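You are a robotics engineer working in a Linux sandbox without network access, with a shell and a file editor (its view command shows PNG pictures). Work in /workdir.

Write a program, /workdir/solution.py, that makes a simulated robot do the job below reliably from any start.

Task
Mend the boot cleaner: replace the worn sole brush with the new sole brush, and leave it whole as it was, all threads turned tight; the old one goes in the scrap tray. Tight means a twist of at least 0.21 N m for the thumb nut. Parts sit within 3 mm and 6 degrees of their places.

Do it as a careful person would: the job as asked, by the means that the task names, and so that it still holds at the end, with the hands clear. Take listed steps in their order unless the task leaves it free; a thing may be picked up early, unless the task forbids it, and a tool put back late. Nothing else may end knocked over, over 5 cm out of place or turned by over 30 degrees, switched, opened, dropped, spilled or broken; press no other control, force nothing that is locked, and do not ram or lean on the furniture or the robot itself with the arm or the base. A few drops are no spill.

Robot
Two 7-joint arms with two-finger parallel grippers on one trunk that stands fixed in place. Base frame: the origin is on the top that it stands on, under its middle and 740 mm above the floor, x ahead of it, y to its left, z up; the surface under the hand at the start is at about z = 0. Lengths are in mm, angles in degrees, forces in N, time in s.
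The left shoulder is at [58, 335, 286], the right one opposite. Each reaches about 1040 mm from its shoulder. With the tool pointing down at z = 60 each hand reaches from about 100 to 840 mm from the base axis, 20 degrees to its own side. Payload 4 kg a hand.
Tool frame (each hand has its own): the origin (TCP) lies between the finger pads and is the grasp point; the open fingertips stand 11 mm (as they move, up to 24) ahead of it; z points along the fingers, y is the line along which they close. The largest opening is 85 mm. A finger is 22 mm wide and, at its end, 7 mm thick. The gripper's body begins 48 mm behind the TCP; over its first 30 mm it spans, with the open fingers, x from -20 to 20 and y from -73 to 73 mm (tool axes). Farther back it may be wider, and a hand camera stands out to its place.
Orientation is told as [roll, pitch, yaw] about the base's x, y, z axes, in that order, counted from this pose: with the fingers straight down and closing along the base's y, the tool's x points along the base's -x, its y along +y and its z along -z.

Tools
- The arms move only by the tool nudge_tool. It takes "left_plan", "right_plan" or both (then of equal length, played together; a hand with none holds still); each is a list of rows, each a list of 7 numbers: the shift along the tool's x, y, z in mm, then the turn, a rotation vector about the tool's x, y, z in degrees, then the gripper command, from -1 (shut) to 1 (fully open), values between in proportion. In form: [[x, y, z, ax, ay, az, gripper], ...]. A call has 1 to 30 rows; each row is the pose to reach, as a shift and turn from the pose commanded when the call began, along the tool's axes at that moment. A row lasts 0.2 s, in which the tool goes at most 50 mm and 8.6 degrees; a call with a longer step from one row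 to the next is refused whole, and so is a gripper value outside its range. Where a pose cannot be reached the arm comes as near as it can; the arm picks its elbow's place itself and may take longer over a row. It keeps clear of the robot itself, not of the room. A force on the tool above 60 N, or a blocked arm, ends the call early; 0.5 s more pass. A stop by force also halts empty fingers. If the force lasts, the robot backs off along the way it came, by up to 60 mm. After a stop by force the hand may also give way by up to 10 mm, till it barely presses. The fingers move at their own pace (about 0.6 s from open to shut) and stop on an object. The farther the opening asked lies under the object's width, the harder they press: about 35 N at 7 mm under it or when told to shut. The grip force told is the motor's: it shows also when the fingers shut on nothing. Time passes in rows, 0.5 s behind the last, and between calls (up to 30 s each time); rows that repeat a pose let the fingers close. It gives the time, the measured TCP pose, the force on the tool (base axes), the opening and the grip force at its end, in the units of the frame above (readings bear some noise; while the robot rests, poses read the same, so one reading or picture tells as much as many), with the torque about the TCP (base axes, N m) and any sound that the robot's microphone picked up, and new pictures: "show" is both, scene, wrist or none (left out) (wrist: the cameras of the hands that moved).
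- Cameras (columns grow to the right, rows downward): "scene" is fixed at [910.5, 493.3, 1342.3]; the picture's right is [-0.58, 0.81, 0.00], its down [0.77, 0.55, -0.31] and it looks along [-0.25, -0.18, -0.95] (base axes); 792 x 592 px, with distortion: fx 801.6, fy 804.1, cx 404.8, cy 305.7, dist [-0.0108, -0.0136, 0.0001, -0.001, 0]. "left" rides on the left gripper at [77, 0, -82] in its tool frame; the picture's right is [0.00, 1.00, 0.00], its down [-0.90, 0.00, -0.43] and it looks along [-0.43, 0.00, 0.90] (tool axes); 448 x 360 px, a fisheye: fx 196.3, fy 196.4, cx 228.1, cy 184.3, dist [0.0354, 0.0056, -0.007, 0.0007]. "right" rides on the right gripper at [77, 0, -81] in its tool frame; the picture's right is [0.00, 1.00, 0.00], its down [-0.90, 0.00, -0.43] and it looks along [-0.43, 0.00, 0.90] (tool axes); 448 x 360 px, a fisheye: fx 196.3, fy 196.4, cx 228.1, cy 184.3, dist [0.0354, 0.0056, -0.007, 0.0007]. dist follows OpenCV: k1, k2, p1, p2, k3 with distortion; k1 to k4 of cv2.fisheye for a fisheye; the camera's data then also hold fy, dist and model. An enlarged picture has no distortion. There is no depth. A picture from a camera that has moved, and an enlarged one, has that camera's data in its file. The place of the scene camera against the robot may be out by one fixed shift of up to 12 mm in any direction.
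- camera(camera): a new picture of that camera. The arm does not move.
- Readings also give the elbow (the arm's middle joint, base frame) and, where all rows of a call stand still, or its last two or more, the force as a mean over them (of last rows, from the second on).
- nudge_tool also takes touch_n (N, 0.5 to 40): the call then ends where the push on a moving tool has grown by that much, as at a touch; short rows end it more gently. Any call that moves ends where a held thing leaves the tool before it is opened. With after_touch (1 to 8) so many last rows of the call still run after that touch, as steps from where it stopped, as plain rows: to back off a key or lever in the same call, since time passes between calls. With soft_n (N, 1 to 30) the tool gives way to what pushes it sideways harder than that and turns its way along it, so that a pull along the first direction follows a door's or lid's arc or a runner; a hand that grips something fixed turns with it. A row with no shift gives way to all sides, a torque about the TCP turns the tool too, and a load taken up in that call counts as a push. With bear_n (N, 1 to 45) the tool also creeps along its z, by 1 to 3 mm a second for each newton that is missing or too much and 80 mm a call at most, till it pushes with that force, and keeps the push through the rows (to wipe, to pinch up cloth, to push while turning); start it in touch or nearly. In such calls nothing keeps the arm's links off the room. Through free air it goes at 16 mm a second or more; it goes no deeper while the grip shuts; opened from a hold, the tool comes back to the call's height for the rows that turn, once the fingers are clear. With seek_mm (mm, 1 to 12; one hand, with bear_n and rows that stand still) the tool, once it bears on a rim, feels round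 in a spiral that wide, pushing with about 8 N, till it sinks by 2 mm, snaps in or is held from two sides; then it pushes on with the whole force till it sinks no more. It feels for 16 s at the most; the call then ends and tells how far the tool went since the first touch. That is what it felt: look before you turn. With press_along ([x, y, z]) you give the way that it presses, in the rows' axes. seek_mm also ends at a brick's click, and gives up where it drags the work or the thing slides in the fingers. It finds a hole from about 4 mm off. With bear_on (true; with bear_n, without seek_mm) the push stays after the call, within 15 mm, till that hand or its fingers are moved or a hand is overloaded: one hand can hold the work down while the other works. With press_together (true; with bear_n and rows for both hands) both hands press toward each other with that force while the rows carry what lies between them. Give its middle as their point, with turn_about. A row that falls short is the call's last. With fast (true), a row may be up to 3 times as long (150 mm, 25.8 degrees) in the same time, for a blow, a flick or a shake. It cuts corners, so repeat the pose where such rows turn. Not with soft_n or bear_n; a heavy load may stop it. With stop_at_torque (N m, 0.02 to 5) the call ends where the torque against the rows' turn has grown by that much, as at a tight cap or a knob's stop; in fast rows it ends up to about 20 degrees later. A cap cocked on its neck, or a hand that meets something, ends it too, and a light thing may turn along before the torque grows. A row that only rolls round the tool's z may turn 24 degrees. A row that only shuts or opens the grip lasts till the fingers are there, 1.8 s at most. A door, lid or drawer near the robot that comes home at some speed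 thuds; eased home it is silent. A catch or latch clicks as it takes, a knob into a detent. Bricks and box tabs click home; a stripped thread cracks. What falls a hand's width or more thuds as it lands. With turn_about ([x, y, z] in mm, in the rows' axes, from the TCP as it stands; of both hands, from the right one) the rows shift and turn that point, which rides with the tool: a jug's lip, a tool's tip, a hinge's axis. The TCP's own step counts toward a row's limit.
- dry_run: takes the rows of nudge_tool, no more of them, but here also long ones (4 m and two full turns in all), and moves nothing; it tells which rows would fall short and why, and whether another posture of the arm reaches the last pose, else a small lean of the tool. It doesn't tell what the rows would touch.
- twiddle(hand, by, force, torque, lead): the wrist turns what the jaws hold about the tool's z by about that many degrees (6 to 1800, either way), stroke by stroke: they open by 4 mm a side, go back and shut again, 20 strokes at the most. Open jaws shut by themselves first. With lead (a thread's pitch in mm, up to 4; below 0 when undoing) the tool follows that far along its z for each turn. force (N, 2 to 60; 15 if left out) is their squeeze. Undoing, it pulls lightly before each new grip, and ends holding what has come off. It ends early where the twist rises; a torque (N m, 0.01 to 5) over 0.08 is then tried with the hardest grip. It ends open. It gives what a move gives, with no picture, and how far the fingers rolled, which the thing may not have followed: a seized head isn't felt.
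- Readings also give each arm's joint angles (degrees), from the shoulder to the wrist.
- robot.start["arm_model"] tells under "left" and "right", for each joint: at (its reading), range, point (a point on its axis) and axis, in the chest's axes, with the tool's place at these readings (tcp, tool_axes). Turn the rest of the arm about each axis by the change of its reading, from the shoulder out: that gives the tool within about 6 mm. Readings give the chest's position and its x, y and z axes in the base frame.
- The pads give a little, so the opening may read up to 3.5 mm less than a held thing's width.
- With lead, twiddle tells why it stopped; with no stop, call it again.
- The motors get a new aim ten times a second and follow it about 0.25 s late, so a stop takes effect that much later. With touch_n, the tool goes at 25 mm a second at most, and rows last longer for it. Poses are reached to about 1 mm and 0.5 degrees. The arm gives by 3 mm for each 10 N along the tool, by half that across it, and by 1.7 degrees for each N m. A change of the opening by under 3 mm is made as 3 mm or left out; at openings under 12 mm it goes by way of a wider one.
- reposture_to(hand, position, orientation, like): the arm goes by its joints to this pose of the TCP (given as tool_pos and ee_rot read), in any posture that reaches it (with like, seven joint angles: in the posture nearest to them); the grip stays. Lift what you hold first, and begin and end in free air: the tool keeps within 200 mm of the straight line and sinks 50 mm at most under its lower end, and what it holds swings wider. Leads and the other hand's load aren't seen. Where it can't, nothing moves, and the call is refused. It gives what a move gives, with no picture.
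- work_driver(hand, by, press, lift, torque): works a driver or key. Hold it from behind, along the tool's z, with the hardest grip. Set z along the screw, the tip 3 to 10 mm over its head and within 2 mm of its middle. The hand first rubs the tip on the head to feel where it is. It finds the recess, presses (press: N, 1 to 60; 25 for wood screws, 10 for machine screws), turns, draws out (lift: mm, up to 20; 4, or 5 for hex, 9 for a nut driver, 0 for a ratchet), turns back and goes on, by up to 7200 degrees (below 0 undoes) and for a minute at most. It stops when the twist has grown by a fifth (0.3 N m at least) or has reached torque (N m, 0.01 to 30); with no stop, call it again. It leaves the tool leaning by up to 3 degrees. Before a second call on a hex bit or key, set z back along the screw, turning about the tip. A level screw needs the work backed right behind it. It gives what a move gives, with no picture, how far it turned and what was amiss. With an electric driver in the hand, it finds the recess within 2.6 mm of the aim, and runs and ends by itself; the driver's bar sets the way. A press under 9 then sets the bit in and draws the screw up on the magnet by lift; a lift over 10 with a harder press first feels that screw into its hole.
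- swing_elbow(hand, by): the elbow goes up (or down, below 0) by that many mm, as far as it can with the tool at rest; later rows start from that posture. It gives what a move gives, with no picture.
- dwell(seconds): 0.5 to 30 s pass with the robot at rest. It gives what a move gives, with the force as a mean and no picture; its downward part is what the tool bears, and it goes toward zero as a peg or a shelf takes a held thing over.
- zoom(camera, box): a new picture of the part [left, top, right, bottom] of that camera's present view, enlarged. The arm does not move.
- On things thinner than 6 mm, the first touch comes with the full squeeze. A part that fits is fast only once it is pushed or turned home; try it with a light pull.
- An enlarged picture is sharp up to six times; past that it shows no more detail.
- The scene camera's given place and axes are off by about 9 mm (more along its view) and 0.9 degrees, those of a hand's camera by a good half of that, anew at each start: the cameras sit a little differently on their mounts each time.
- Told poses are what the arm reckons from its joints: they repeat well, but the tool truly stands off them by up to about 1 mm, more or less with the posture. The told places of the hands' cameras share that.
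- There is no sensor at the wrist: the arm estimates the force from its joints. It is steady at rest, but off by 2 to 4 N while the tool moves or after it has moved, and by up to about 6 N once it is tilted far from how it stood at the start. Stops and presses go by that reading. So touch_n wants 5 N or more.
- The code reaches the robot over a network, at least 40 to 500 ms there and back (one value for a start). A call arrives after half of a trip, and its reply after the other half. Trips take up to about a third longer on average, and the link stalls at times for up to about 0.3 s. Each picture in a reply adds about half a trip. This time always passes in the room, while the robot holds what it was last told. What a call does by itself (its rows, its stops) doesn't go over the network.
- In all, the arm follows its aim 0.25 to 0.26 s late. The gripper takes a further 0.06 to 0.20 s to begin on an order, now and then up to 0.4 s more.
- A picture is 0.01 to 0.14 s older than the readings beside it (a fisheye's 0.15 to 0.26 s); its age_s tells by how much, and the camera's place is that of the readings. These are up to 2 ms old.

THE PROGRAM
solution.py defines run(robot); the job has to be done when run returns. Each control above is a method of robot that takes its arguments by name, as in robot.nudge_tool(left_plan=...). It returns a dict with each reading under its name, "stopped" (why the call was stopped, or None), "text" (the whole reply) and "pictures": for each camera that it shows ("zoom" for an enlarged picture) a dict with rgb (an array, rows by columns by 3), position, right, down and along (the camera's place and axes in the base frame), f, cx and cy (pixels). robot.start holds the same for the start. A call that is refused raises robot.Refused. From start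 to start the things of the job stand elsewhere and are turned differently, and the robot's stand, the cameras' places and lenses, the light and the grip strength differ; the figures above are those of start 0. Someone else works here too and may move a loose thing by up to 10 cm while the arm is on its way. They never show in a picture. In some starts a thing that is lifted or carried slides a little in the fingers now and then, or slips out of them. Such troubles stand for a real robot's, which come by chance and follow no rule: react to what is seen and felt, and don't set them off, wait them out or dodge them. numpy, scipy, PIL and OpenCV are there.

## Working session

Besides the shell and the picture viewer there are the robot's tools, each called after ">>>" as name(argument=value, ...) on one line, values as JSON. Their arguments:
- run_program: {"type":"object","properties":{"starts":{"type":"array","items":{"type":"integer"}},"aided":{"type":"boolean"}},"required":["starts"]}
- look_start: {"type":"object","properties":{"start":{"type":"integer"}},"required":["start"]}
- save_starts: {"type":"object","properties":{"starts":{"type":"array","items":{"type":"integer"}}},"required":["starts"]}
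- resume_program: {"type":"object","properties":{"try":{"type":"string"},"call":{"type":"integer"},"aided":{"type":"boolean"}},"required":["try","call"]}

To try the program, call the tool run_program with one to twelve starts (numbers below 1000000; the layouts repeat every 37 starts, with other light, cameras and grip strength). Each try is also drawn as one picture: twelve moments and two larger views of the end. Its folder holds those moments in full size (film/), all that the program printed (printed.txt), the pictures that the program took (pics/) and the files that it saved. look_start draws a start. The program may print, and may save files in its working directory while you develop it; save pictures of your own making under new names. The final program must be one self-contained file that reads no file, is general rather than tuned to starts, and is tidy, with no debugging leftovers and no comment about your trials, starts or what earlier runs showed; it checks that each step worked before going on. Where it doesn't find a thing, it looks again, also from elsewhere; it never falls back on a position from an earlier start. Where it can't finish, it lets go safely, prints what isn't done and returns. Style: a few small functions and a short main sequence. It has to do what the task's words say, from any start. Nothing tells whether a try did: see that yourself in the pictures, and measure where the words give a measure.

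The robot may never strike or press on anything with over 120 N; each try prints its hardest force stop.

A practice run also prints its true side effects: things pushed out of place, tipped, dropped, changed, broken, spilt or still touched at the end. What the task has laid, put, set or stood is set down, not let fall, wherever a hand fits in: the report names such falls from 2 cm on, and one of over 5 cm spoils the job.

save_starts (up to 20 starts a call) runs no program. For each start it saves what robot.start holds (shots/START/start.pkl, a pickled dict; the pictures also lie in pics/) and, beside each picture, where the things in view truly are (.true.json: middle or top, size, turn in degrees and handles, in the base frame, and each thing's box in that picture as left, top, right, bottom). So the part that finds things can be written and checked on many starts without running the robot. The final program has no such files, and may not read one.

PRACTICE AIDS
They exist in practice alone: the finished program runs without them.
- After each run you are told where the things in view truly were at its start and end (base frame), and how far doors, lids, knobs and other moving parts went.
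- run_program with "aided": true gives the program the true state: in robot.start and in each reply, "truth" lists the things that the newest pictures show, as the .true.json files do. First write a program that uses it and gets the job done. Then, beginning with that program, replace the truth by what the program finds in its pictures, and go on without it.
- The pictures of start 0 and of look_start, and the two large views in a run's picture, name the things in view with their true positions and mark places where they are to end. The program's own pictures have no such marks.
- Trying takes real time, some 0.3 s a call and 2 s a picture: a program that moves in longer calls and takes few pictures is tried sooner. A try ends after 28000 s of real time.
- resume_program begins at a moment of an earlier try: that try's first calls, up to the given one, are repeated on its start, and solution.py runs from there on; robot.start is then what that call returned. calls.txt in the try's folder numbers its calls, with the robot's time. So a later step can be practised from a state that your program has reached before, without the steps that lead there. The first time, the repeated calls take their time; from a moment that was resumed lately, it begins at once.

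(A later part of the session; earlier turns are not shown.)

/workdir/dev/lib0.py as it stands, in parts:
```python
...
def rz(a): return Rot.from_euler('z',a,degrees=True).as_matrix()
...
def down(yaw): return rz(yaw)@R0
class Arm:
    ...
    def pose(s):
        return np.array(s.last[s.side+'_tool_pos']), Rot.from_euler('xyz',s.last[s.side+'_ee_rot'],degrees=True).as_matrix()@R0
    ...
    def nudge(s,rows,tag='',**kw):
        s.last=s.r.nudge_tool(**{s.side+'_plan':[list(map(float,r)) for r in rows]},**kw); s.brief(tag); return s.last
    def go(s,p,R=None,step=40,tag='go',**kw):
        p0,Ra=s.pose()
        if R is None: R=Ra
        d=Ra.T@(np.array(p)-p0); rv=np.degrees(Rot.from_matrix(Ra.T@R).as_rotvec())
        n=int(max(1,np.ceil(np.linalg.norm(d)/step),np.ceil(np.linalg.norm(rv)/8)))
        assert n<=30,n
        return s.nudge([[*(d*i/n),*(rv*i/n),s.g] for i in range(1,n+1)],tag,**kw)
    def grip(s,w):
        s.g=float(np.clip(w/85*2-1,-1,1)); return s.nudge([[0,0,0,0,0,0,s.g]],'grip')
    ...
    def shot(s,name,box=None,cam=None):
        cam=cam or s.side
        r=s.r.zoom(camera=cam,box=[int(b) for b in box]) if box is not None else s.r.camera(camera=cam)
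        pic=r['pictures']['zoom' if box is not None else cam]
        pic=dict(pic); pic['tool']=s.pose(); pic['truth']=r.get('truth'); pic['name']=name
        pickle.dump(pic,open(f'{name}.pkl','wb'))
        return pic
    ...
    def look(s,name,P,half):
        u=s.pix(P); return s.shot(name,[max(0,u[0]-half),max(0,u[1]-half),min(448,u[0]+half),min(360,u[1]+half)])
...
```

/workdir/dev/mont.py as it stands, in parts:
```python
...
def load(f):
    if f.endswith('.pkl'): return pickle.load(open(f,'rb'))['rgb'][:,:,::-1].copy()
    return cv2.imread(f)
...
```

```bash
cd /workdir; cat > dev/cam.py <<'EOF'
import numpy as np, cv2
def project(pic,P):
    v=(np.asarray(P,float)-pic['position'])@np.array([pic['right'],pic['down'],pic['along']]).T
    x,y,z=v[...,0],v[...,1],v[...,2]; m=pic.get('model'); k=pic.get('dist')
    if m=='fisheye':
        r=np.hypot(x,y)+1e-9; t=np.arctan2(r,z); s=t*(1+k[0]*t**2+k[1]*t**4+k[2]*t**6+k[3]*t**8)/r; a,b=x*s,y*s
        a=np.where(t>1.25,99,a)
    else:
        z=np.maximum(z,1e-3); a,b=x/z,y/z
        if m=='radial':
            r2=np.minimum(a*a+b*b,2); s=1+k[0]*r2+k[1]*r2**2+k[4]*r2**3
            a,b=a*s+2*k[2]*a*b+k[3]*(r2+2*a*a),b*s+k[2]*(r2+2*b*b)+2*k[3]*a*b
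    return np.stack([pic['cx']+pic['f']*a,pic['cy']+pic.get('fy',pic['f'])*b],-1)
EOF
cat > /tmp/a.py <<'EOF'
import sys; sys.path.insert(0,'dev')
import pickle, json, numpy as np, cv2
from cam import *
ims=[]
for i in range(27):
    s=pickle.load(open(f'shots/{i}/start.pkl','rb'))
    if i>=20:
        t={}
        for c in('scene','left','right'):
            for o in json.load(open(f'shots/{i}/pics/000_{c}.true.json'))['things']: t[o['name']]=o
        print(i,s['left_tool_pos'],s['right_tool_pos'],[(n,t[n].get('centre',t[n].get('top'))[:2],t[n]['yaw']) for n in('boot cleaner base','new sole brush','scrap','leaflet') if n in t])
    X,Y=np.meshgrid(np.arange(1150,-450,-4.),np.arange(800,-800,-4.),indexing='ij')
    P=np.stack([X,Y,0*X],-1); c=s['pictures']['scene']
    u=project(c,P).astype('f4'); im=cv2.remap(c['rgb'][:,:,::-1].copy(),u[...,0],u[...,1],cv2.INTER_LINEAR)
    for x in range(-400,1150,200):
        for y in range(-600,800,200): cv2.circle(im,((800-y)//4,(1150-x)//4),3 if x==y==0 else 1,(0,255,255),-1)
    cv2.putText(im,str(i),(5,25),0,1,(0,255,255),2); ims.append(im)
sel=[0,1,8,9,10,12,14,17,18,20,21,22,23,24,25,26]
cv2.imwrite('/tmp/m.png',np.vstack([np.hstack([ims[k] for k in sel[j:j+4]]) for j in range(0,16,4)]))
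EOF
python3 /tmp/a.py
```

```text
20 [388.0, 465.4, 341.6] [376.3, -20.3, 335.6] [('boot cleaner base', [501.0, 224.0], -133.0), ('new sole brush', [238.0, 126.0], -109.0), ('scrap', [780.0, 275.0], 180.0), ('leaflet', [361.0, -233.0], -160.0)]
21 [417.5, 468.2, 391.1] [459.0, -11.3, 374.4] [('boot cleaner base', [486.0, 142.0], 174.0), ('new sole brush', [230.0, 227.0], -160.0), ('scrap', [780.0, 275.0], 180.0), ('leaflet', [498.0, -158.0], -174.0)]
22 [425.4, 477.5, 317.3] [376.1, 3.3, 386.1] [('boot cleaner base', [400.0, 264.0], 159.0), ('new sole brush', [122.0, 141.0], 64.0), ('scrap', [780.0, 275.0], 180.0), ('leaflet', [557.0, -264.0], 177.0)]
23 [413.0, 353.7, 384.1] [374.6, -28.4, 391.5] [('boot cleaner base', [471.0, 167.0], -147.0), ('new sole brush', [253.0, 227.0], 86.0), ('scrap', [780.0, 275.0], 180.0), ('leaflet', [559.0, -227.0], -163.0)]
24 [483.2, 417.8, 305.9] [376.1, -9.4, 390.7] [('boot cleaner base', [466.0, 178.0], -151.0), ('new sole brush', [175.0, 203.0], 110.0), ('scrap', [780.0, 275.0], 180.0), ('leaflet', [349.0, -192.0], 171.0)]
25 [449.1, 306.5, 345.7] [374.6, -36.2, 397.9] [('boot cleaner base', [467.0, 123.0], -111.0), ('new sole brush', [251.0, 162.0], -88.0), ('scrap', [780.0, 275.0], 180.0), ('leaflet', [471.0, -207.0], 166.0)]
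26 [484.7, 404.5, 310.0] [375.2, 19.2, 340.4] [('boot cleaner base', [450.0, 193.0], -133.0), ('new sole brush', [188.0, 165.0], 122.0), ('scrap', [780.0, 275.0], 180.0), ('leaflet', [503.0, -250.0], -165.0)]
```

View /tmp/m.png

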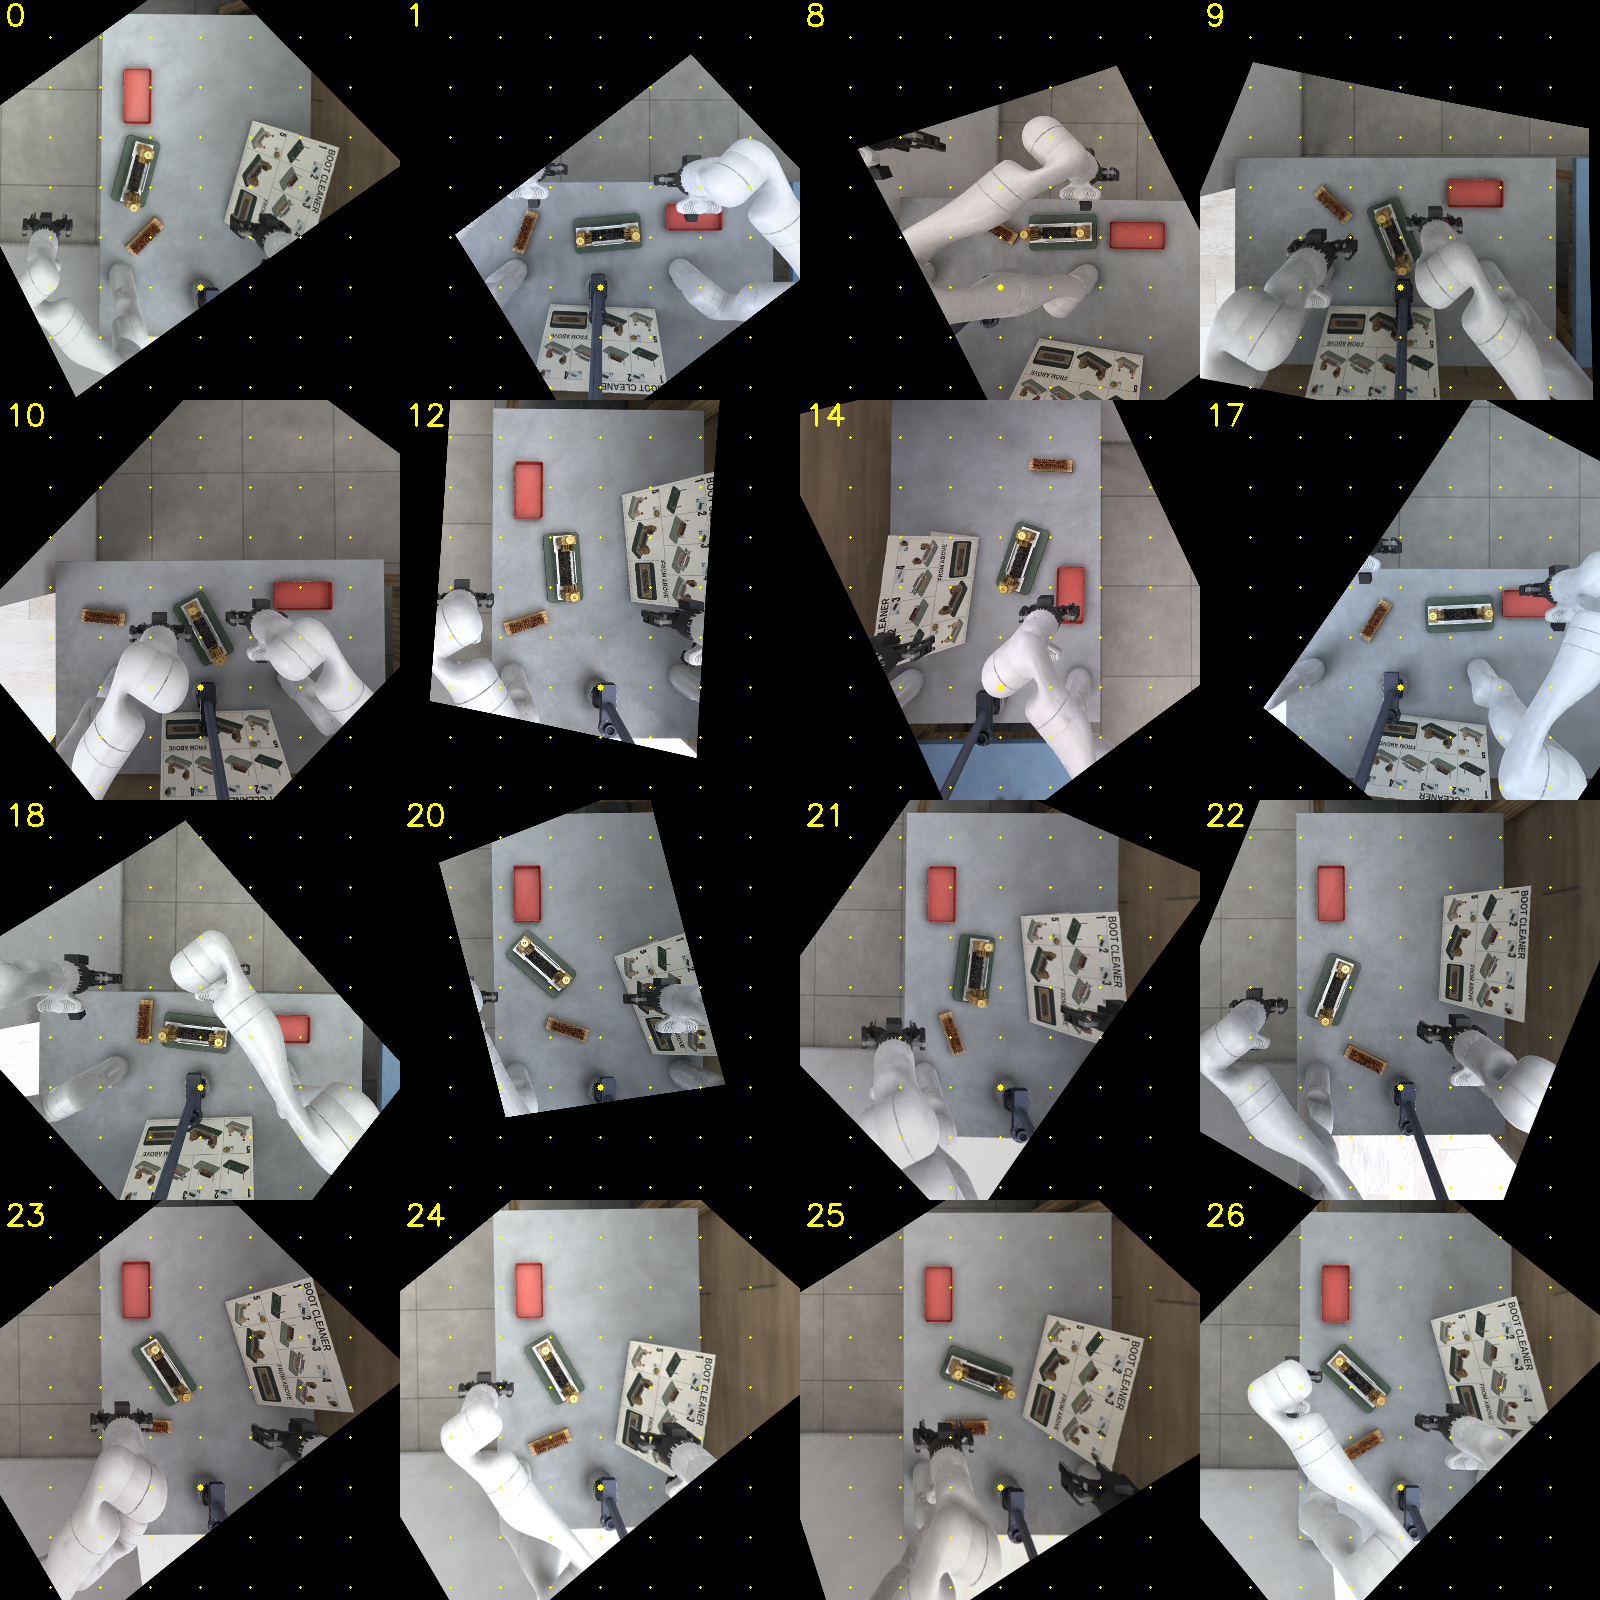

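```bash
cd /workdir; cat >> dev/lib0.py <<'EOF'
def tr(a,*names):
    r=a.r.camera(camera=a.side); out=[]
    for t in r['truth']:
        if t['name'] in names: print('   TRUTH',t['name'],t.get('centre'),t['yaw'],t.get('tilt')); out.append(t)
    return out
def G(w): return w/85*2-1
def roll(a,deg,dz,g,pre=[],post=[],**kw):
    n=int(np.ceil(abs(deg)/24))
    return a.nudge(pre+[[0,0,dz*i/n,0,0,deg*i/n,g] for i in range(1,n+1)]+[[0,0,dz+e,0,0,deg,gg] for e,gg in post],'roll',**kw)
EOF
cat dev/lib0.py - > solution.py <<'EOF'
def run(robot):
    a=Arm(robot,'left')
    c=np.array([478,276,0.]); yaw=166
    B=rz(yaw); W=lambda *v: c+B@np.array(v,float)
    for k,sx in enumerate((100,-100)):
        P=W(sx,0,0); az=np.degrees(np.arctan2(P[1]-330,P[0]-60)); y0=az+180-150
        a.g=G(44)
        if k: a.go(P+[0,0,200],down(y0+100))
        a.go(P+[0,0,200],down(y0)); a.go(P+[0,0,135],down(y0))
        z=135
        for i in range(10):
            a.go(P+[0,0,z],down(y0))
            r=roll(a,-300,-1.04,G(20),pre=[[0,0,0,0,0,0,G(20)]],post=[(-2.5,G(20))]*3 if i>=5 else [],**({'soft_n':5} if k else {}))
            z+=1.04
            if i>=5 or i<1: tr(a,'thumb nut','boot cleaner base')
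            if i>=5 and r['left_ft_force'][2]>-4: break
            roll(a,300,2.5 if i>=5 else 0,G(44),pre=[[0,0,0,0,0,0,G(44)]])
        a.g=G(20)
        p,R=a.pose()
        a.look(f'n{k}a',p-[0,0,25],50)
        a.go(p+[0,0,25]); a.look(f'n{k}b',p-[0,0,10],50)
        Q=np.array([300+60*k,60,0.])
        a.go(Q+[0,0,170],down(180)); a.go(Q+[0,0,35]); a.go(Q+[0,0,20],touch_n=5)
        tr(a,'thumb nut'); a.grip(50); a.go(Q+[0,0,60]); a.look(f'n{k}c',Q+[0,0,16],40); a.go(Q+[0,0,200])
EOF
```

```text
(no output)
```

>>> run_program(starts=[0], aided=true)

```text
start 0: the program ran to its end; ended at 253 s after 81 calls; force stops 2, the hardest at 73 N; side effects: none; picture: runs/007_start0/film.png
truly, at the start (base frame, mm): boot cleaner base middle [478.0, 276.0, 62.0], turned 166.0 degrees; keeper frame middle [478.0, 276.0, 42.0], turned 166.0 degrees; new sole brush middle [220.0, 238.0, 20.0], turned 136.0 degrees; side brush middle [564.0, 254.0, 71.0], turned 166.0 degrees; side brush middle [393.0, 297.0, 71.0], turned -14.0 degrees; thumb nut middle [575.0, 251.0, 117.0], turned 166.0 degrees; thumb nut middle [381.0, 300.0, 117.0], turned 166.0 degrees; worn sole brush middle [478.0, 276.0, 34.0], turned 166.0 degrees; scrap top [780.0, 275.0, 4.0], turned 180.0 degrees; leaflet middle [459.0, -228.0, 133.0], turned 165.0 degrees
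truly, at the end (base frame, mm): boot cleaner base middle [369.0, 155.0, 67.0], turned 94.0 degrees; keeper frame middle [367.0, 155.0, 48.0], turned 94.0 degrees; new sole brush middle [219.0, 237.0, 20.0], turned 135.0 degrees; side brush middle [378.0, 67.0, 77.0], turned 93.0 degrees; side brush middle [364.0, 244.0, 77.0], turned -85.0 degrees; thumb nut middle [383.0, 56.0, 129.0], turned -36.0 degrees; thumb nut middle [300.0, 60.0, 9.0], turned -49.0 degrees; worn sole brush middle [367.0, 155.0, 39.0], turned 94.0 degrees; scrap top [780.0, 275.0, 4.0], turned 180.0 degrees; leaflet middle [459.0, -228.0, 133.0], turned 165.0 degrees
[0.13, 0.25, -0.13] o 28.8 33.9 q [15.6, 30.5, -36.9, 107.3, 26.0, 48.8, -74.7] STOP stopped in row 4 (left hand): the force on the tool passed its limit at 72 N (the readings are from after the stop); the commanded pose is now the measured one
     ["left joints allow a turn about the tool's z of: [290.0, -120.0]", 'stops so far: 1, the hardest at 72 N', 'stopped in row 4 (left hand): the force on the tool passed its limit at 72 N (the readings are from after the stop); the commanded pose is now the measured one']
go t 247.9 p [376.4, 58.3, 141.1] r [0.5, 2.3, -171.1] F [0.1, 3.0, -17.3] T [-0.04, 0.05, -0.03] o 28.8 34.3 q [15.8, 30.3, -36.7, 107.3, 25.9, 48.8, -74.6] STOP stopped in row 1 (left hand): the force on the tool changed by as much as was asked; the commanded pose now lies on the row's line, as far along as the tool got
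     ["left joints allow a turn about the tool's z of: [290.0, -120.0]", 'stops so far: 1, the hardest at 72 N', "stopped in row 1 (left hand): the force on the tool changed by as much as was asked; the commanded pose now lies on the row's line, as far along as the tool got"]
   TRUTH thumb nut [378.0, 58.0, 131.0] -36.0 5
   TRUTH thumb nut [300.0, 61.0, 8.0] -50.0 0
grip t 250.1 p [376.6, 58.6, 141.2] r [0.8, 2.4, -171.0] F [0.2, 1.7, 0.1] T [-0.2, -0.05, -0.08] o 50.0 0.0 q [15.7, 30.2, -36.6, 107.6, 25.8, 48.4, -74.5]  
     ["left joints allow a turn about the tool's z of: [290.0, -120.0]", 'stops so far: 1, the hardest at 72 N']
go t 251.4 p [374.9, 62.4, 125.5] r [-0.8, 3.0, -171.1] F [0.9, 0.8, -0.9] T [-0.05, 0.07, -0.06] o 59.6 0.1 q [18.6, 31.2, -33.7, 108.7, 27.4, 46.9, -76.4] STOP stopped in row 3 (left hand): the force on the tool passed its limit at 73 N (the readings are from after the stop); the commanded pose is now the measured one
     ["left joints allow a turn about the tool's z of: [270.0, -120.0]", 'stops so far: 2, the hardest at 73 N', 'stopped in row 3 (left hand): the force on the tool passed its limit at 73 N (the readings are from after the stop); the commanded pose is now the measured one']
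go t 253.0 p [367.3, 61.3, 166.5] r [-0.7, 3.3, -170.6] F [1.4, 0.9, -1.8] T [-0.07, 0.17, -0.03] o 50.0 0.1 q [17.5, 26.6, -35.9, 106.6, 23.5, 52.5, -74.2]  
     ['left hand out of reach, approached as far as the arm can: row 2 (row 2: the arm would meet the other arm; short by 36.0 mm and 0.0 degrees)', "left joints allow a turn about the tool's z of: [10.0, -120.0]", 'stops so far: 2, the hardest at 73 N']
```

```bash
cd /workdir; d=$(ls -d runs/* | tail -1); grep -v "joints allow a turn about the tool's z of: \[[-0-9., ]*\]\"\]" $d/printed.txt | cut -c1-220
```

```text
go t 3.1 p [381.1, 300.3, 199.8] r [0.2, -0.2, 24.7] F [1.1, -0.1, 0.0] T [0.16, 0.12, -0.02] o 44.3 0.1 q [66.6, 24.1, 82.0, 119.1, -27.5, 60.2, -175.6]  
go t 4.4 p [380.1, 300.3, 134.9] r [-0.2, 0.2, 24.7] F [0.5, 0.2, 0.3] T [0.05, 0.11, -0.01] o 44.3 0.1 q [58.5, 34.0, 77.0, 125.4, -42.2, 54.6, -160.9]  
go t 5.3 p [381.9, 299.8, 135.4] r [-0.1, 0.2, 24.6] F [1.8, 0.6, 0.7] T [-0.04, 0.26, -0.1] o 44.3 0.0 q [58.4, 34.2, 76.8, 125.0, -42.2, 54.8, -161.1]  
roll t 8.8 p [380.7, 298.9, 135.9] r [-0.1, 0.3, 78.7] F [-1.4, 0.2, 0.4] T [-0.22, 0.15, -0.03] o 28.8 30.4 q [49.4, 86.7, 127.4, 125.2, -63.6, 117.8, -175.3]  
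   TRUTH boot cleaner base [478.0, 275.0, 62.0] 166.0 0
   TRUTH thumb nut [575.0, 251.0, 117.0] 166.0 0
   TRUTH thumb nut [381.0, 299.0, 117.0] -145.0 0
roll t 14.0 p [381.2, 300.8, 135.6] r [0.0, 0.1, 138.7] F [-0.2, 0.1, 0.2] T [0.05, -0.1, -0.06] o 44.3 0.0 q [-44.3, 37.0, -71.6, 122.1, 44.8, 54.1, -11.9]  
go t 17.8 p [380.3, 299.7, 136.0] r [-0.1, 0.1, 24.6] F [0.9, 0.8, 0.1] T [-0.01, 0.11, -0.02] o 44.3 0.1 q [-46.3, 59.0, -94.5, 122.1, 61.0, 77.4, 81.6]  
roll t 22.8 p [380.6, 298.6, 136.5] r [0.3, -0.2, -35.1] F [2.2, -1.8, -3.4] T [0.12, 0.12, 0.0] o 29.2 34.5 q [62.4, 48.4, 93.5, 125.6, -53.0, 69.3, -87.2]  
roll t 28.0 p [380.5, 299.8, 136.8] r [-0.1, 0.1, 24.7] F [0.6, 0.3, 0.7] T [0.01, -0.01, -0.09] o 44.1 0.0 q [-47.1, 51.3, -87.7, 122.0, 56.5, 68.9, 87.6]  
go t 29.0 p [381.5, 300.6, 136.8] r [0.0, 0.1, 24.8] F [0.5, 0.5, 0.2] T [0.0, -0.06, -0.07] o 44.1 0.0 q [-47.1, 51.3, -87.5, 121.8, 56.5, 69.0, 87.8]  
roll t 34.0 p [381.6, 298.1, 137.7] r [0.1, -0.3, -35.0] F [-0.4, -2.3, -2.5] T [-0.26, 0.1, -0.13] o 29.2 28.1 q [62.3, 45.1, 90.6, 125.3, -51.0, 66.2, -90.3]  
roll t 39.2 p [380.8, 300.7, 138.2] r [-0.1, -0.2, 24.5] F [2.2, -0.3, -0.2] T [0.12, 0.33, -0.09] o 44.3 0.0 q [-47.3, 49.7, -86.7, 122.1, 55.7, 67.5, 88.9]  
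go t 40.2 p [381.2, 299.7, 138.0] r [0.1, -0.2, 24.8] F [1.3, -1.4, -0.2] T [0.26, 0.2, -0.1] o 44.3 0.0 q [-46.8, 49.6, -86.3, 121.9, 55.6, 67.5, 88.5]  
roll t 45.0 p [381.6, 297.7, 138.8] r [0.0, -0.1, -34.8] F [-2.1, -1.0, -1.2] T [-0.31, 0.03, -0.14] o 28.8 27.7 q [62.2, 50.8, 95.9, 125.0, -53.9, 72.8, -86.0]  
roll t 50.1 p [381.7, 299.9, 139.2] r [-0.1, 0.3, 24.8] F [0.7, 0.0, 0.7] T [0.02, -0.02, -0.02] o 44.3 0.0 q [-47.2, 51.1, -87.8, 121.5, 56.0, 69.1, 88.2]  
go t 51.1 p [380.9, 300.4, 139.0] r [0.1, -0.2, 25.0] F [2.0, 0.5, 0.4] T [-0.02, 0.15, 0.0] o 44.3 0.1 q [-47.1, 50.6, -87.6, 121.9, 56.2, 68.8, 87.5]  
roll t 56.4 p [380.9, 298.4, 140.0] r [0.2, -0.1, -35.3] F [2.0, -3.7, -0.4] T [-0.36, 0.06, -0.01] o 28.8 28.4 q [62.5, 43.4, 89.4, 125.2, -49.4, 64.8, -91.7]  
roll t 61.9 p [380.6, 300.3, 140.0] r [0.0, -0.2, 24.8] F [0.8, 0.2, -0.4] T [0.04, 0.03, 0.07] o 44.3 0.0 q [-47.2, 52.0, -89.1, 121.9, 56.9, 70.5, 86.6]  
go t 62.8 p [380.3, 300.3, 140.0] r [0.3, -0.2, 25.1] F [1.3, -0.1, 0.3] T [0.08, 0.12, 0.05] o 44.3 0.0 q [-47.0, 51.8, -88.9, 121.8, 56.8, 70.5, 86.3]  
roll t 68.4 p [381.2, 298.1, 141.3] r [0.1, -0.2, -34.9] F [2.2, -2.3, -8.5] T [-0.26, 0.12, -0.01] o 28.8 27.3 q [62.6, 49.0, 95.0, 125.0, -52.8, 71.1, -87.2]  
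   TRUTH boot cleaner base [478.0, 275.0, 62.0] 166.0 0
   TRUTH thumb nut [575.0, 251.0, 117.0] 166.0 0
   TRUTH thumb nut [381.0, 298.0, 122.0] -80.0 0
roll t 74.3 p [381.1, 299.7, 141.4] r [-0.1, -0.2, 24.6] F [1.4, -0.2, -0.3] T [-0.05, 0.27, 0.0] o 44.3 0.1 q [-47.3, 51.6, -89.0, 121.7, 56.5, 70.2, 87.3]  
go t 75.2 p [380.5, 300.3, 140.5] r [0.5, 0.3, 24.9] F [0.2, -1.1, -0.4] T [0.13, 0.04, 0.01] o 44.3 0.1 q [-46.9, 51.6, -88.5, 121.3, 56.2, 70.6, 87.3]  
roll t 80.7 p [381.4, 297.8, 142.2] r [0.0, 0.0, -35.3] F [3.8, -6.2, -8.5] T [-0.06, 0.06, -0.11] o 28.8 27.9 q [62.5, 49.5, 95.4, 124.7, -52.8, 71.9, -86.6]  
   TRUTH boot cleaner base [478.0, 275.0, 62.0] 166.0 0
   TRUTH thumb nut [575.0, 251.0, 117.0] 166.0 0
   TRUTH thumb nut [381.0, 298.0, 123.0] -140.0 0
roll t 86.3 p [381.2, 301.1, 142.3] r [0.1, 0.3, 24.6] F [1.2, 0.0, 1.1] T [-0.12, 0.24, 0.0] o 44.3 0.0 q [-47.4, 51.2, -88.5, 121.2, 55.7, 70.1, 88.4]  
go t 87.3 p [380.5, 299.2, 142.0] r [0.4, -0.2, 24.8] F [0.8, 0.1, -0.4] T [-0.04, 0.21, 0.01] o 44.3 0.1 q [-46.8, 50.7, -88.2, 121.6, 55.9, 69.8, 87.4]  
roll t 92.9 p [380.8, 297.8, 143.2] r [0.2, 0.0, -35.0] F [1.9, -2.8, -7.8] T [-0.06, -0.06, -0.06] o 28.8 27.8 q [62.9, 49.3, 95.7, 124.8, -52.6, 71.7, -87.2]  
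   TRUTH boot cleaner base [478.0, 275.0, 62.0] 166.0 0
   TRUTH thumb nut [575.0, 251.0, 117.0] 166.0 0
   TRUTH thumb nut [381.0, 298.0, 124.0] 160.0 0
roll t 98.8 p [380.6, 299.4, 142.9] r [0.2, 0.0, 24.7] F [1.7, -0.3, 0.7] T [0.03, 0.2, -0.01] o 44.3 0.0 q [-47.1, 49.2, -86.8, 121.3, 54.6, 68.1, 89.4]  
go t 99.8 p [381.1, 300.1, 144.1] r [0.0, -0.1, 24.9] F [0.1, -0.1, -0.1] T [0.03, -0.05, -0.08] o 44.3 0.1 q [-47.5, 49.1, -87.0, 121.4, 54.5, 67.9, 89.4]  
roll t 105.5 p [381.7, 298.3, 147.1] r [0.1, -0.2, -34.8] F [0.3, -2.8, -0.8] T [-0.25, 0.1, -0.02] o 28.8 28.1 q [63.0, 42.0, 89.6, 124.4, -47.9, 64.8, -93.7]  
   TRUTH boot cleaner base [478.0, 275.0, 62.0] 166.0 0
   TRUTH thumb nut [575.0, 251.0, 117.0] 166.0 0
   TRUTH thumb nut [381.0, 299.0, 128.0] 100.0 1
go t 107.3 p [380.7, 300.0, 172.3] r [0.3, 0.1, -34.9] F [1.7, 0.6, -0.3] T [0.0, 0.3, -0.09] o 28.8 28.2 q [65.6, 40.2, 93.5, 122.1, -43.8, 67.7, -96.4]  
go t 112.4 p [300.1, 60.3, 170.6] r [0.3, -0.3, 179.9] F [1.5, 0.3, -0.5] T [0.09, 0.26, -0.03] o 28.8 27.9 q [90.3, 23.9, 57.2, 115.5, -25.5, 53.9, -19.7]  
go t 114.7 p [300.6, 59.5, 34.8] r [0.2, -0.2, -180.0] F [0.6, 0.2, -0.8] T [-0.01, 0.09, -0.04] o 28.8 28.1 q [75.8, 39.1, 39.3, 123.4, -47.0, 33.6, -1.6]  
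go t 116.1 p [300.0, 60.6, 27.3] r [0.2, -0.2, -179.9] F [1.1, 1.5, 0.9] T [-0.08, 0.15, -0.04] o 28.8 28.3 q [74.7, 39.9, 37.7, 123.8, -48.4, 32.1, -0.4] STOP stopped in row 1 (left hand): the force on the tool changed 
     ["left joints allow a turn about the tool's z of: [290.0, -200.0]", "stopped in row 1 (left hand): the force on the tool changed by as much as was asked; the commanded pose now lies on the row's line, as far along a
   TRUTH thumb nut [575.0, 251.0, 117.0] 166.0 0
   TRUTH thumb nut [301.0, 60.0, 8.0] -45.0 0
grip t 118.4 p [300.0, 60.4, 27.2] r [0.2, -0.2, -180.0] F [1.2, 0.9, 0.5] T [-0.07, 0.16, -0.04] o 50.4 0.0 q [74.7, 39.9, 37.7, 123.8, -48.4, 32.1, -0.4]  
go t 119.4 p [300.3, 59.9, 60.1] r [0.4, -0.1, 180.0] F [1.3, 1.1, 0.4] T [-0.16, 0.12, -0.04] o 50.4 0.0 q [78.3, 35.9, 42.6, 122.9, -42.3, 36.8, -5.6]  
go t 121.3 p [299.0, 60.2, 200.4] r [0.4, -0.1, -180.0] F [1.5, 2.5, 0.1] T [-0.37, 0.18, -0.09] o 50.4 0.0 q [92.9, 20.4, 58.8, 112.9, -21.0, 57.9, -24.3]  
go t 124.6 p [576.1, 250.0, 201.0] r [-0.1, -0.3, 121.1] F [2.2, 0.7, 0.0] T [-0.09, 0.32, -0.07] o 44.3 0.1 q [21.2, 34.5, 21.0, 80.1, -12.3, 67.8, 60.0]  
go t 128.8 p [574.8, 252.9, 199.6] r [-0.2, -0.3, 21.5] F [0.4, 0.5, -1.1] T [0.01, -0.15, -0.05] o 44.3 0.1 q [6.5, 33.5, -3.1, 80.6, 1.8, 65.6, 148.7]  
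go t 129.9 p [574.5, 251.4, 134.5] r [0.1, 0.2, 21.5] F [0.9, 0.3, 0.4] T [-0.05, 0.11, -0.02] o 44.3 0.1 q [6.4, 38.2, -3.6, 85.3, 2.6, 56.8, 147.9]  
go t 130.8 p [575.4, 251.8, 134.8] r [0.0, 0.1, 21.5] F [1.5, 0.4, -0.1] T [-0.07, 0.18, -0.05] o 44.3 0.1 q [6.3, 38.2, -3.6, 85.2, 2.6, 56.8, 148.0]  
roll t 140.0 p [575.0, 251.0, 136.2] r [0.0, -0.2, -38.7] F [1.8, -0.9, 0.5] T [-0.17, 0.09, 0.03] o 28.8 34.5 q [42.1, 50.6, 63.5, 87.1, -46.9, 71.7, -113.1]  
   TRUTH boot cleaner base [478.0, 275.0, 62.0] 166.0 0
   TRUTH thumb nut [575.0, 251.0, 118.0] 97.0 0
   TRUTH thumb nut [301.0, 60.0, 8.0] -45.0 0
roll t 145.9 p [575.9, 252.8, 136.5] r [0.0, 0.0, 21.1] F [0.7, 1.5, -0.3] T [-0.19, 0.0, -0.09] o 44.3 0.1 q [-24.9, 58.3, -70.5, 83.7, 55.4, 76.9, 109.7]  
go t 146.9 p [574.4, 251.3, 135.3] r [0.2, 0.1, 21.2] F [0.6, 0.7, -0.7] T [-0.08, -0.01, -0.06] o 44.3 0.0 q [-24.6, 58.3, -70.2, 83.9, 55.3, 76.9, 109.3]  
roll t 156.0 p [574.6, 251.4, 136.2] r [0.0, 0.1, -38.2] F [4.6, 2.0, 0.3] T [-0.18, 0.1, 0.05] o 28.8 33.9 q [14.4, 37.8, 9.6, 85.7, -7.0, 57.1, -144.7]  
roll t 161.8 p [574.4, 251.4, 137.3] r [0.0, 0.1, 21.4] F [1.1, 0.6, -1.1] T [-0.12, 0.11, -0.06] o 44.1 0.0 q [-26.2, 63.7, -79.4, 83.8, 62.5, 83.4, 105.1]  
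go t 162.9 p [575.4, 251.1, 136.9] r [-0.1, 0.1, 21.4] F [2.2, -0.5, -0.6] T [-0.01, 0.27, -0.06] o 44.1 0.0 q [-26.2, 63.8, -79.3, 83.7, 62.5, 83.2, 105.2]  
roll t 172.1 p [575.2, 250.8, 137.5] r [0.0, 0.2, -38.4] F [0.8, 1.8, 0.4] T [-0.27, 0.02, -0.02] o 28.8 27.8 q [8.0, 37.9, -1.1, 85.1, 0.9, 57.2, -151.0]  
roll t 177.9 p [575.0, 250.4, 138.1] r [-0.1, -0.1, 21.5] F [1.7, 0.1, -0.9] T [0.01, 0.23, -0.05] o 44.1 0.0 q [-26.5, 66.3, -83.5, 83.8, 65.7, 86.4, 103.3]  
go t 178.8 p [575.4, 252.9, 137.9] r [-0.1, -0.1, 21.6] F [0.7, 0.4, -1.3] T [-0.02, 0.07, -0.02] o 44.1 0.0 q [-26.7, 66.3, -83.4, 83.8, 65.7, 86.4, 103.5]  
roll t 188.0 p [575.2, 250.6, 138.8] r [0.1, -0.3, -38.8] F [1.1, -3.9, -0.2] T [-0.18, -0.02, -0.07] o 28.8 28.4 q [4.6, 37.8, -6.6, 85.3, 4.9, 56.8, -153.7]  
roll t 194.6 p [575.4, 252.6, 139.2] r [0.1, 0.0, 21.1] F [1.8, 0.7, 0.3] T [-0.11, 0.19, -0.08] o 44.1 0.1 q [-25.9, 61.8, -76.6, 83.6, 60.2, 81.5, 106.8]  
go t 195.6 p [574.5, 251.6, 138.8] r [-0.3, -0.2, 21.8] F [0.2, 1.1, -0.4] T [-0.06, -0.05, -0.1] o 44.1 0.1 q [-26.2, 61.6, -76.6, 84.2, 60.1, 80.8, 106.0]  
roll t 204.7 p [575.2, 250.9, 139.5] r [0.3, -0.5, -38.4] F [3.2, -1.8, -1.1] T [-0.14, 0.19, -0.02] o 28.8 28.2 q [10.0, 37.2, 2.3, 85.9, -1.6, 56.4, -148.9]  
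roll t 210.5 p [574.6, 251.5, 139.9] r [-0.4, -0.5, 21.5] F [1.8, 0.7, 0.6] T [-0.09, 0.3, -0.03] o 44.1 0.1 q [-25.8, 59.4, -73.5, 84.5, 57.6, 78.2, 107.6]  
go t 211.5 p [575.0, 251.7, 139.9] r [0.0, 0.1, 21.6] F [0.9, 0.5, 0.2] T [-0.05, 0.16, 0.01] o 44.1 0.1 q [-25.3, 59.6, -73.2, 83.5, 57.1, 79.0, 108.1]  
roll t 221.3 p [575.2, 250.9, 141.1] r [-0.1, -0.1, -38.4] F [1.9, -1.7, -4.0] T [0.0, 0.02, -0.16] o 28.8 28.3 q [12.2, 37.4, 6.2, 85.3, -4.6, 57.5, -146.4]  
   TRUTH boot cleaner base [478.0, 275.0, 62.0] 166.0 0
   TRUTH thumb nut [575.0, 251.0, 123.0] 157.0 0
   TRUTH thumb nut [301.0, 60.0, 8.0] -45.0 0
roll t 228.0 p [574.8, 251.7, 141.4] r [-0.2, 0.0, 21.2] F [1.5, 0.8, -0.2] T [-0.08, 0.15, -0.08] o 44.3 0.0 q [-26.6, 64.7, -81.6, 83.6, 63.8, 85.0, 104.8]  
go t 229.0 p [575.5, 252.4, 140.9] r [0.4, 0.2, 21.4] F [1.1, 0.2, -0.8] T [-0.01, 0.07, -0.09] o 44.3 0.1 q [-26.0, 64.6, -81.1, 83.0, 63.6, 85.5, 104.8]  
roll t 238.8 p [575.5, 250.6, 141.8] r [-0.2, -0.2, -38.3] F [-0.1, -1.5, -3.9] T [-0.33, 0.03, -0.07] o 28.8 34.4 q [6.3, 37.6, -3.6, 84.9, 2.4, 57.5, -152.1]  
   TRUTH boot cleaner base [478.0, 275.0, 62.0] 166.0 0
   TRUTH thumb nut [575.0, 251.0, 124.0] 97.0 0
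   TRUTH thumb nut [301.0, 60.0, 8.0] -45.0 0
go t 240.5 p [569.8, 254.4, 154.6] r [0.0, 1.0, -38.1] F [-2.1, 3.3, -23.8] T [-0.02, 0.13, -0.04] o 29.2 34.6 q [6.8, 36.5, -3.0, 84.2, 2.6, 60.2, -152.5]  
go t 245.1 p [377.4, 74.7, 181.1] r [0.6, 0.6, -170.6] F [1.6, 5.6, -22.2] T [-0.06, 0.3, -0.08] o 30.0 35.2 q [9.5, 26.7, -40.9, 104.7, 21.2, 55.4, -68.7]  
go t 246.6 p [375.8, 58.0, 140.5] r [0.5, 2.1, -171.1] F [-0.9, 3.0, -14.9] T [0.13, 0.25, -0.13] o 28.8 33.9 q [15.6, 30.5, -36.9, 107.3, 26.0, 48.8, -74.7] STOP stopped in row 4 (left hand): the force on the tool passe
     ["left joints allow a turn about the tool's z of: [290.0, -120.0]", 'stops so far: 1, the hardest at 72 N', 'stopped in row 4 (left hand): the force on the tool passed its limit at 72 N (the readings are from after 
go t 247.9 p [376.4, 58.3, 141.1] r [0.5, 2.3, -171.1] F [0.1, 3.0, -17.3] T [-0.04, 0.05, -0.03] o 28.8 34.3 q [15.8, 30.3, -36.7, 107.3, 25.9, 48.8, -74.6] STOP stopped in row 1 (left hand): the force on the tool chang
     ["left joints allow a turn about the tool's z of: [290.0, -120.0]", 'stops so far: 1, the hardest at 72 N', "stopped in row 1 (left hand): the force on the tool changed by as much as was asked; the commanded pose no
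   TRUTH thumb nut [378.0, 58.0, 131.0] -36.0 5
   TRUTH thumb nut [300.0, 61.0, 8.0] -50.0 0
grip t 250.1 p [376.6, 58.6, 141.2] r [0.8, 2.4, -171.0] F [0.2, 1.7, 0.1] T [-0.2, -0.05, -0.08] o 50.0 0.0 q [15.7, 30.2, -36.6, 107.6, 25.8, 48.4, -74.5]  
     ["left joints allow a turn about the tool's z of: [290.0, -120.0]", 'stops so far: 1, the hardest at 72 N']
go t 251.4 p [374.9, 62.4, 125.5] r [-0.8, 3.0, -171.1] F [0.9, 0.8, -0.9] T [-0.05, 0.07, -0.06] o 59.6 0.1 q [18.6, 31.2, -33.7, 108.7, 27.4, 46.9, -76.4] STOP stopped in row 3 (left hand): the force on the tool passed
     ["left joints allow a turn about the tool's z of: [270.0, -120.0]", 'stops so far: 2, the hardest at 73 N', 'stopped in row 3 (left hand): the force on the tool passed its limit at 73 N (the readings are from after 
go t 253.0 p [367.3, 61.3, 166.5] r [-0.7, 3.3, -170.6] F [1.4, 0.9, -1.8] T [-0.07, 0.17, -0.03] o 50.0 0.1 q [17.5, 26.6, -35.9, 106.6, 23.5, 52.5, -74.2]  
     ['left hand out of reach, approached as far as the arm can: row 2 (row 2: the arm would meet the other arm; short by 36.0 mm and 0.0 degrees)', "left joints allow a turn about the tool's z of: [10.0, -120.0]", 'stop
```

```bash
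cd /workdir; cat > dev/lib1.py <<'EOF'
import numpy as np, pickle, cv2
from scipy.spatial.transform import Rotation as Rot
np.set_printoptions(precision=1, suppress=True, linewidth=200)
FLIP=np.array([-1.,1,-1])
def pose(x=0,y=0,z=0,yaw=0,pitch=0,roll=0):
    T=np.eye(4); T[:3,:3]=Rot.from_euler('xyz',[roll,pitch,yaw],degrees=True).as_matrix(); T[:3,3]=x,y,z; return T
inv=np.linalg.inv
def wrap(a): return (a+180)%360-180
def yaw_of(T): return np.degrees(np.arctan2(T[1,0],T[0,0]))
def raised(T,dz): return pose(z=dz)@T
def at_z(T,z): return raised(T,z-T[2,3])
def delta(A,B):
    D=inv(A)@B; return np.r_[D[:3,3],np.degrees(Rot.from_matrix(D[:3,:3]).as_rotvec())]
class Arm:
    def __init__(s,robot,side):
        s.robot,s.side=robot,side; s.sign=1 if side=='left' else -1
        s.foot=np.array([60,330.*s.sign]); s.state=robot.start; s.aim=s.pose; s.width=85; s.n=0
    def read(s,k): return s.state[f'{s.side}_{k}']
    @property
    def pose(s):
        r=s.read('ee_rot'); return pose(*s.read('tool_pos'),r[2],r[1],r[0])
    def brief(s,tag):
        l=s.state
        extra=[x[:150] for x in l['text'].split('\n') if not x.startswith(('left_','right_','chest','time')) and 'joints allow' not in x]
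        print(f"{tag} t{l['time']} p{s.read('tool_pos')} r{s.read('ee_rot')} err{delta(s.aim,s.pose)} F{s.read('ft_force')} Tz{s.read('torque')[2]} o{s.read('opening')}/{s.read('grip_force')} q3,7 {s.read('joint angles')[2]},{s.read('joint angles')[6]}",extra or '')
    def call(s,name,**kw):
        s.state=getattr(s.robot,name)(**kw); s.brief(name)
        if name in('twiddle','reposture_to'): s.aim=s.pose
        return s.state
    def play(s,rows,tag='play',**kw):
        for i in range(0,len(rows),30):
            part=rows[i:i+30]
            plan=[[*map(float,d*np.r_[FLIP,FLIP]),float(np.clip(w/42.5-1,-1,1))] for d,w in part]
            s.state=s.robot.nudge_tool(**{s.side+'_plan':plan},**kw)
            d=part[-1][0]; D=np.eye(4); D[:3,3]=d[:3]; D[:3,:3]=Rot.from_rotvec(d[3:],degrees=True).as_matrix()
            s.aim=s.aim@D; s.width=part[-1][1]; s.brief(tag)
            if s.state['stopped'] or 'out of reach' in s.state['text'] or 'bear_n' in kw or 'soft_n' in kw: s.aim=s.pose
        return s.state['stopped']
    def follow(s,poses,tag,**kw):
        for i in range(0,len(poses),20):
            st=s.play([(delta(s.aim,T),s.width) for T in poses[i:i+20]],tag,**kw)
            if st: return st
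    def line(s,T,step=45,**kw):
        d=delta(s.aim,T); n=int(max(1,np.ceil(np.linalg.norm(d[:3])/step),np.ceil(np.linalg.norm(d[3:])/8)))
        return s.play([(d*i/n,s.width) for i in range(1,n+1)],'line',**kw)
    def polar(s,T):
        v=T[:2,3]-s.foot; az=np.degrees(np.arctan2(v[1],v[0]))
        return np.array([np.hypot(*v),az,T[2,3],wrap(yaw_of(T)-az-180),np.degrees(np.arcsin(-T[2,0]))])
    def travel(s,T):
        a,b=s.polar(s.aim),s.polar(T); w=-s.sign*s.read('joint angles')[6]; a[3]=w+wrap(a[3]-w)
        d=b-a; n=int(np.ceil(max(1,np.linalg.norm([d[0],np.radians(d[1])*max(a[0],b[0]),d[2]])/45,np.hypot(d[1]+d[3],d[4])/8)))
        P=[]
        for i in range(1,n+1):
            r,az,z,rho,pit=a+d*i/n; P.append(pose(*(s.foot+r*np.array([np.cos(np.radians(az)),np.sin(np.radians(az))])),z,az+rho+180,pit))
        return s.follow(P,'travel')
    def grip(s,w): s.play([(np.zeros(6),w)],'grip')
    def hand_at(s,xy,z,rho):
        v=np.array(xy[:2])-s.foot; return pose(xy[0],xy[1],z,np.degrees(np.arctan2(v[1],v[0]))+180+rho)
    def best(s,T):
        return min((T,T@pose(yaw=180)),key=lambda H:abs(s.polar(H)[3]))
    def shot(s,name,box=None):
        r=s.robot.zoom(camera=s.side,box=[int(b) for b in box]) if box is not None else s.robot.camera(camera=s.side)
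        pic=dict(r['pictures']['zoom' if box is not None else s.side]); pic['hand']=s.pose; pic['truth']=r.get('truth'); pic['opening']=s.read('opening')
        s.n+=1; pickle.dump(pic,open(f'{s.side[0]}{s.n:02d}_{name}.pkl','wb')); return pic
    def pix(s,P):
        k=[0.0354,0.0056,-0.007,0.0007]
        q=(inv(s.pose)@np.r_[P[:3],1])[:3]*FLIP-[77,0,-82]
        v=np.array([[0,1,0],[-.9025,0,-.4307],[-.4307,0,.9025]])@q
        r=np.hypot(v[0],v[1]); th=np.arctan2(r,v[2])
        return np.array([228,184])+196.3*th*(1+k[0]*th**2+k[1]*th**4+k[2]*th**6+k[3]*th**8)*v[:2]/max(r,1e-9)
    def look(s,name,T,half):
        u=s.pix(T[:3,3]); return s.shot(name,[max(0,u[0]-half),max(0,u[1]-half),min(448,u[0]+half),min(360,u[1]+half)])
def truth(pic,*names):
    for t in pic['truth']:
        if t['name'] in names: print('   TRUTH',t['name'],t.get('centre'),t['yaw'],t.get('tilt'))
def stroke(a,deg,dz,back=True,**kw):
    n=int(np.ceil(abs(deg)/24)); r=lambda f,z:np.array([0,0,z,0,0,deg*f])
    rows=[(r(0,0),20)]+[(r(i/n,dz*i/n),20) for i in range(1,n+1)]
    if back: rows+=[(r(1,dz),20),(r(1,dz),42)]+[(r(1-i/n,dz),42) for i in range(1,n+1)]
    return a.play(rows,'stroke',**kw)
def park(a):
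    a.travel(pose(460,330*a.sign,430,90*a.sign)); a.travel(pose(420,330*a.sign,480,180))
    a.travel(pose(390,330*a.sign,660,180,40))
EOF
cat dev/lib1.py - > solution.py <<'EOF'
def run(robot):
    a,b=Arm(robot,'left'),Arm(robot,'right')
    B=pose(478,276,0,166)
    park(b); print(b.read('joint angles')); b.shot('park')
    a.width=85
    a.travel(a.hand_at((478,200),400,0)); a.shot('survey')
    for k,(dx,dy,z,yaw) in enumerate([(0,0,260,90),(0,0,260,-90),(0,0,190,0)]):
        a.travel(B@pose(dx,dy,z,yaw)); a.look('cal',B@pose(z=60),125)
        a.look('calnut',B@pose(100,0,120),40)
    spots=[(230,20),(300,-20)]
    for k,sx in enumerate((100,-100)):
        P=(B@pose(sx))[:2,3]; a.width=42
        a.travel(a.hand_at(P,180,-108)); a.line(a.hand_at(P,135,-108))
        for i in range(10): stroke(a,216,.75)
        for i in range(4):
            H=a.aim; stroke(a,216,.75,back=False); U=a.aim
            if not a.line(raised(U,12),touch_n=6): break
            a.line(U); a.grip(42); a.travel(raised(H,.75))
        else: return
        a.line(raised(a.aim,20)); truth(a.look('nuthand',raised(a.pose,-10),45),'thumb nut','boot cleaner base')
        a.look('post',B@pose(sx,0,115),40)
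        Q=a.hand_at(spots[k],27,60); a.travel(at_z(Q,170)); a.line(raised(Q,6)); a.line(raised(Q,-4),touch_n=5); a.grip(44)
        a.line(at_z(Q,80)); a.line(at_z(Q,80)@pose(50)); truth(a.look('nuttable',at_z(Q,16),40),'thumb nut'); a.line(at_z(Q,180))
    spots=[(330,110),(430,50)]
    for k,sx in enumerate((100,-100)):
        H=a.best(B@pose(sx,0,100)); a.width=70
        a.travel(at_z(H,180)); a.look('sidepost',B@pose(sx,0,109),50); a.line(H); a.grip(30); a.look('sidegrip',raised(a.pose,9),70)
        a.line(at_z(H,205),step=20); truth(a.look('sidehand',raised(a.pose,0),70),'side brush'); a.shot('sidehand')
        Q=a.hand_at(spots[k],66,60); a.travel(at_z(Q,205)); a.line(raised(Q,6)); a.line(raised(Q,-4),touch_n=5); a.grip(70)
        a.line(at_z(Q,150)); truth(a.look('sidetable',at_z(Q,60),60),'side brush'); a.line(at_z(Q,150)@pose(70)); a.look('sidetable',at_z(Q,60),60); a.line(at_z(Q,180))
    a.width=85
    a.travel(B@pose(0,0,220,90)@pose(60)); a.look('frameon',B@pose(z=40),120); a.look('frameon',B@pose(100,0,40),45)
    H=a.best(B@pose(0,0,52)); a.travel(at_z(H,180)); a.look('frameon',B@pose(z=40),120); a.line(H); a.grip(60); a.shot('framegrip')
    a.line(at_z(H,165),step=15); truth(a.shot('framehand'),'keeper frame'); a.look('framehand',a.pose@pose(-100,0,-20),45); a.look('framehand',a.pose@pose(-40,0,-20),130)
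    Q=a.best(pose(620,60,22,30)); a.travel(at_z(Q,165)); a.line(raised(Q,6)); a.line(raised(Q,-4),touch_n=5); a.grip(85)
    a.line(at_z(Q,160)); truth(a.look('frametable',at_z(Q,0),130),'keeper frame'); a.travel(a.best(at_z(Q,160)@pose(yaw=90))@pose(60)); a.look('frametable',at_z(Q,0),120); a.look('frametable',at_z(Q,0)@pose(100),45)
    a.travel(a.best(B@pose(0,0,220,90))@pose(60)); a.look('wornon',B@pose(z=40),120)
    H=a.best(B@pose(0,0,40)); a.width=72; a.travel(at_z(H,180)); a.line(H); a.grip(30); a.shot('worngrip')
    a.line(at_z(H,165),step=25); truth(a.look('wornhand',a.pose@pose(-20,0,-10),150),'worn sole brush')
    Q=a.best(pose(770,275,30,0)); a.travel(at_z(Q,165)@pose(40)); a.shot('tray'); a.line(raised(Q,10)); a.line(raised(Q,-4),touch_n=5); a.grip(66)
    a.line(at_z(Q,160)); truth(a.shot('tray'),'worn sole brush')
    a.travel(a.best(B@pose(0,0,200,90))@pose(70)); a.look('bare',B@pose(z=40),120); a.look('bare',B@pose(85,0,14),45)
    a.travel(a.best(B@pose(0,0,150,90))@pose(-20)); a.look('bare',B@pose(90,0,60),70)
    a.travel(a.best(B@pose(100,0,150,90))@pose(77)); a.look('bare',B@pose(100,0,110),38)
    a.travel(a.best(pose(250,220,220,136))@pose(60)); a.look('new',pose(220,238,16),90)
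EOF
```

```text
(no output)
```

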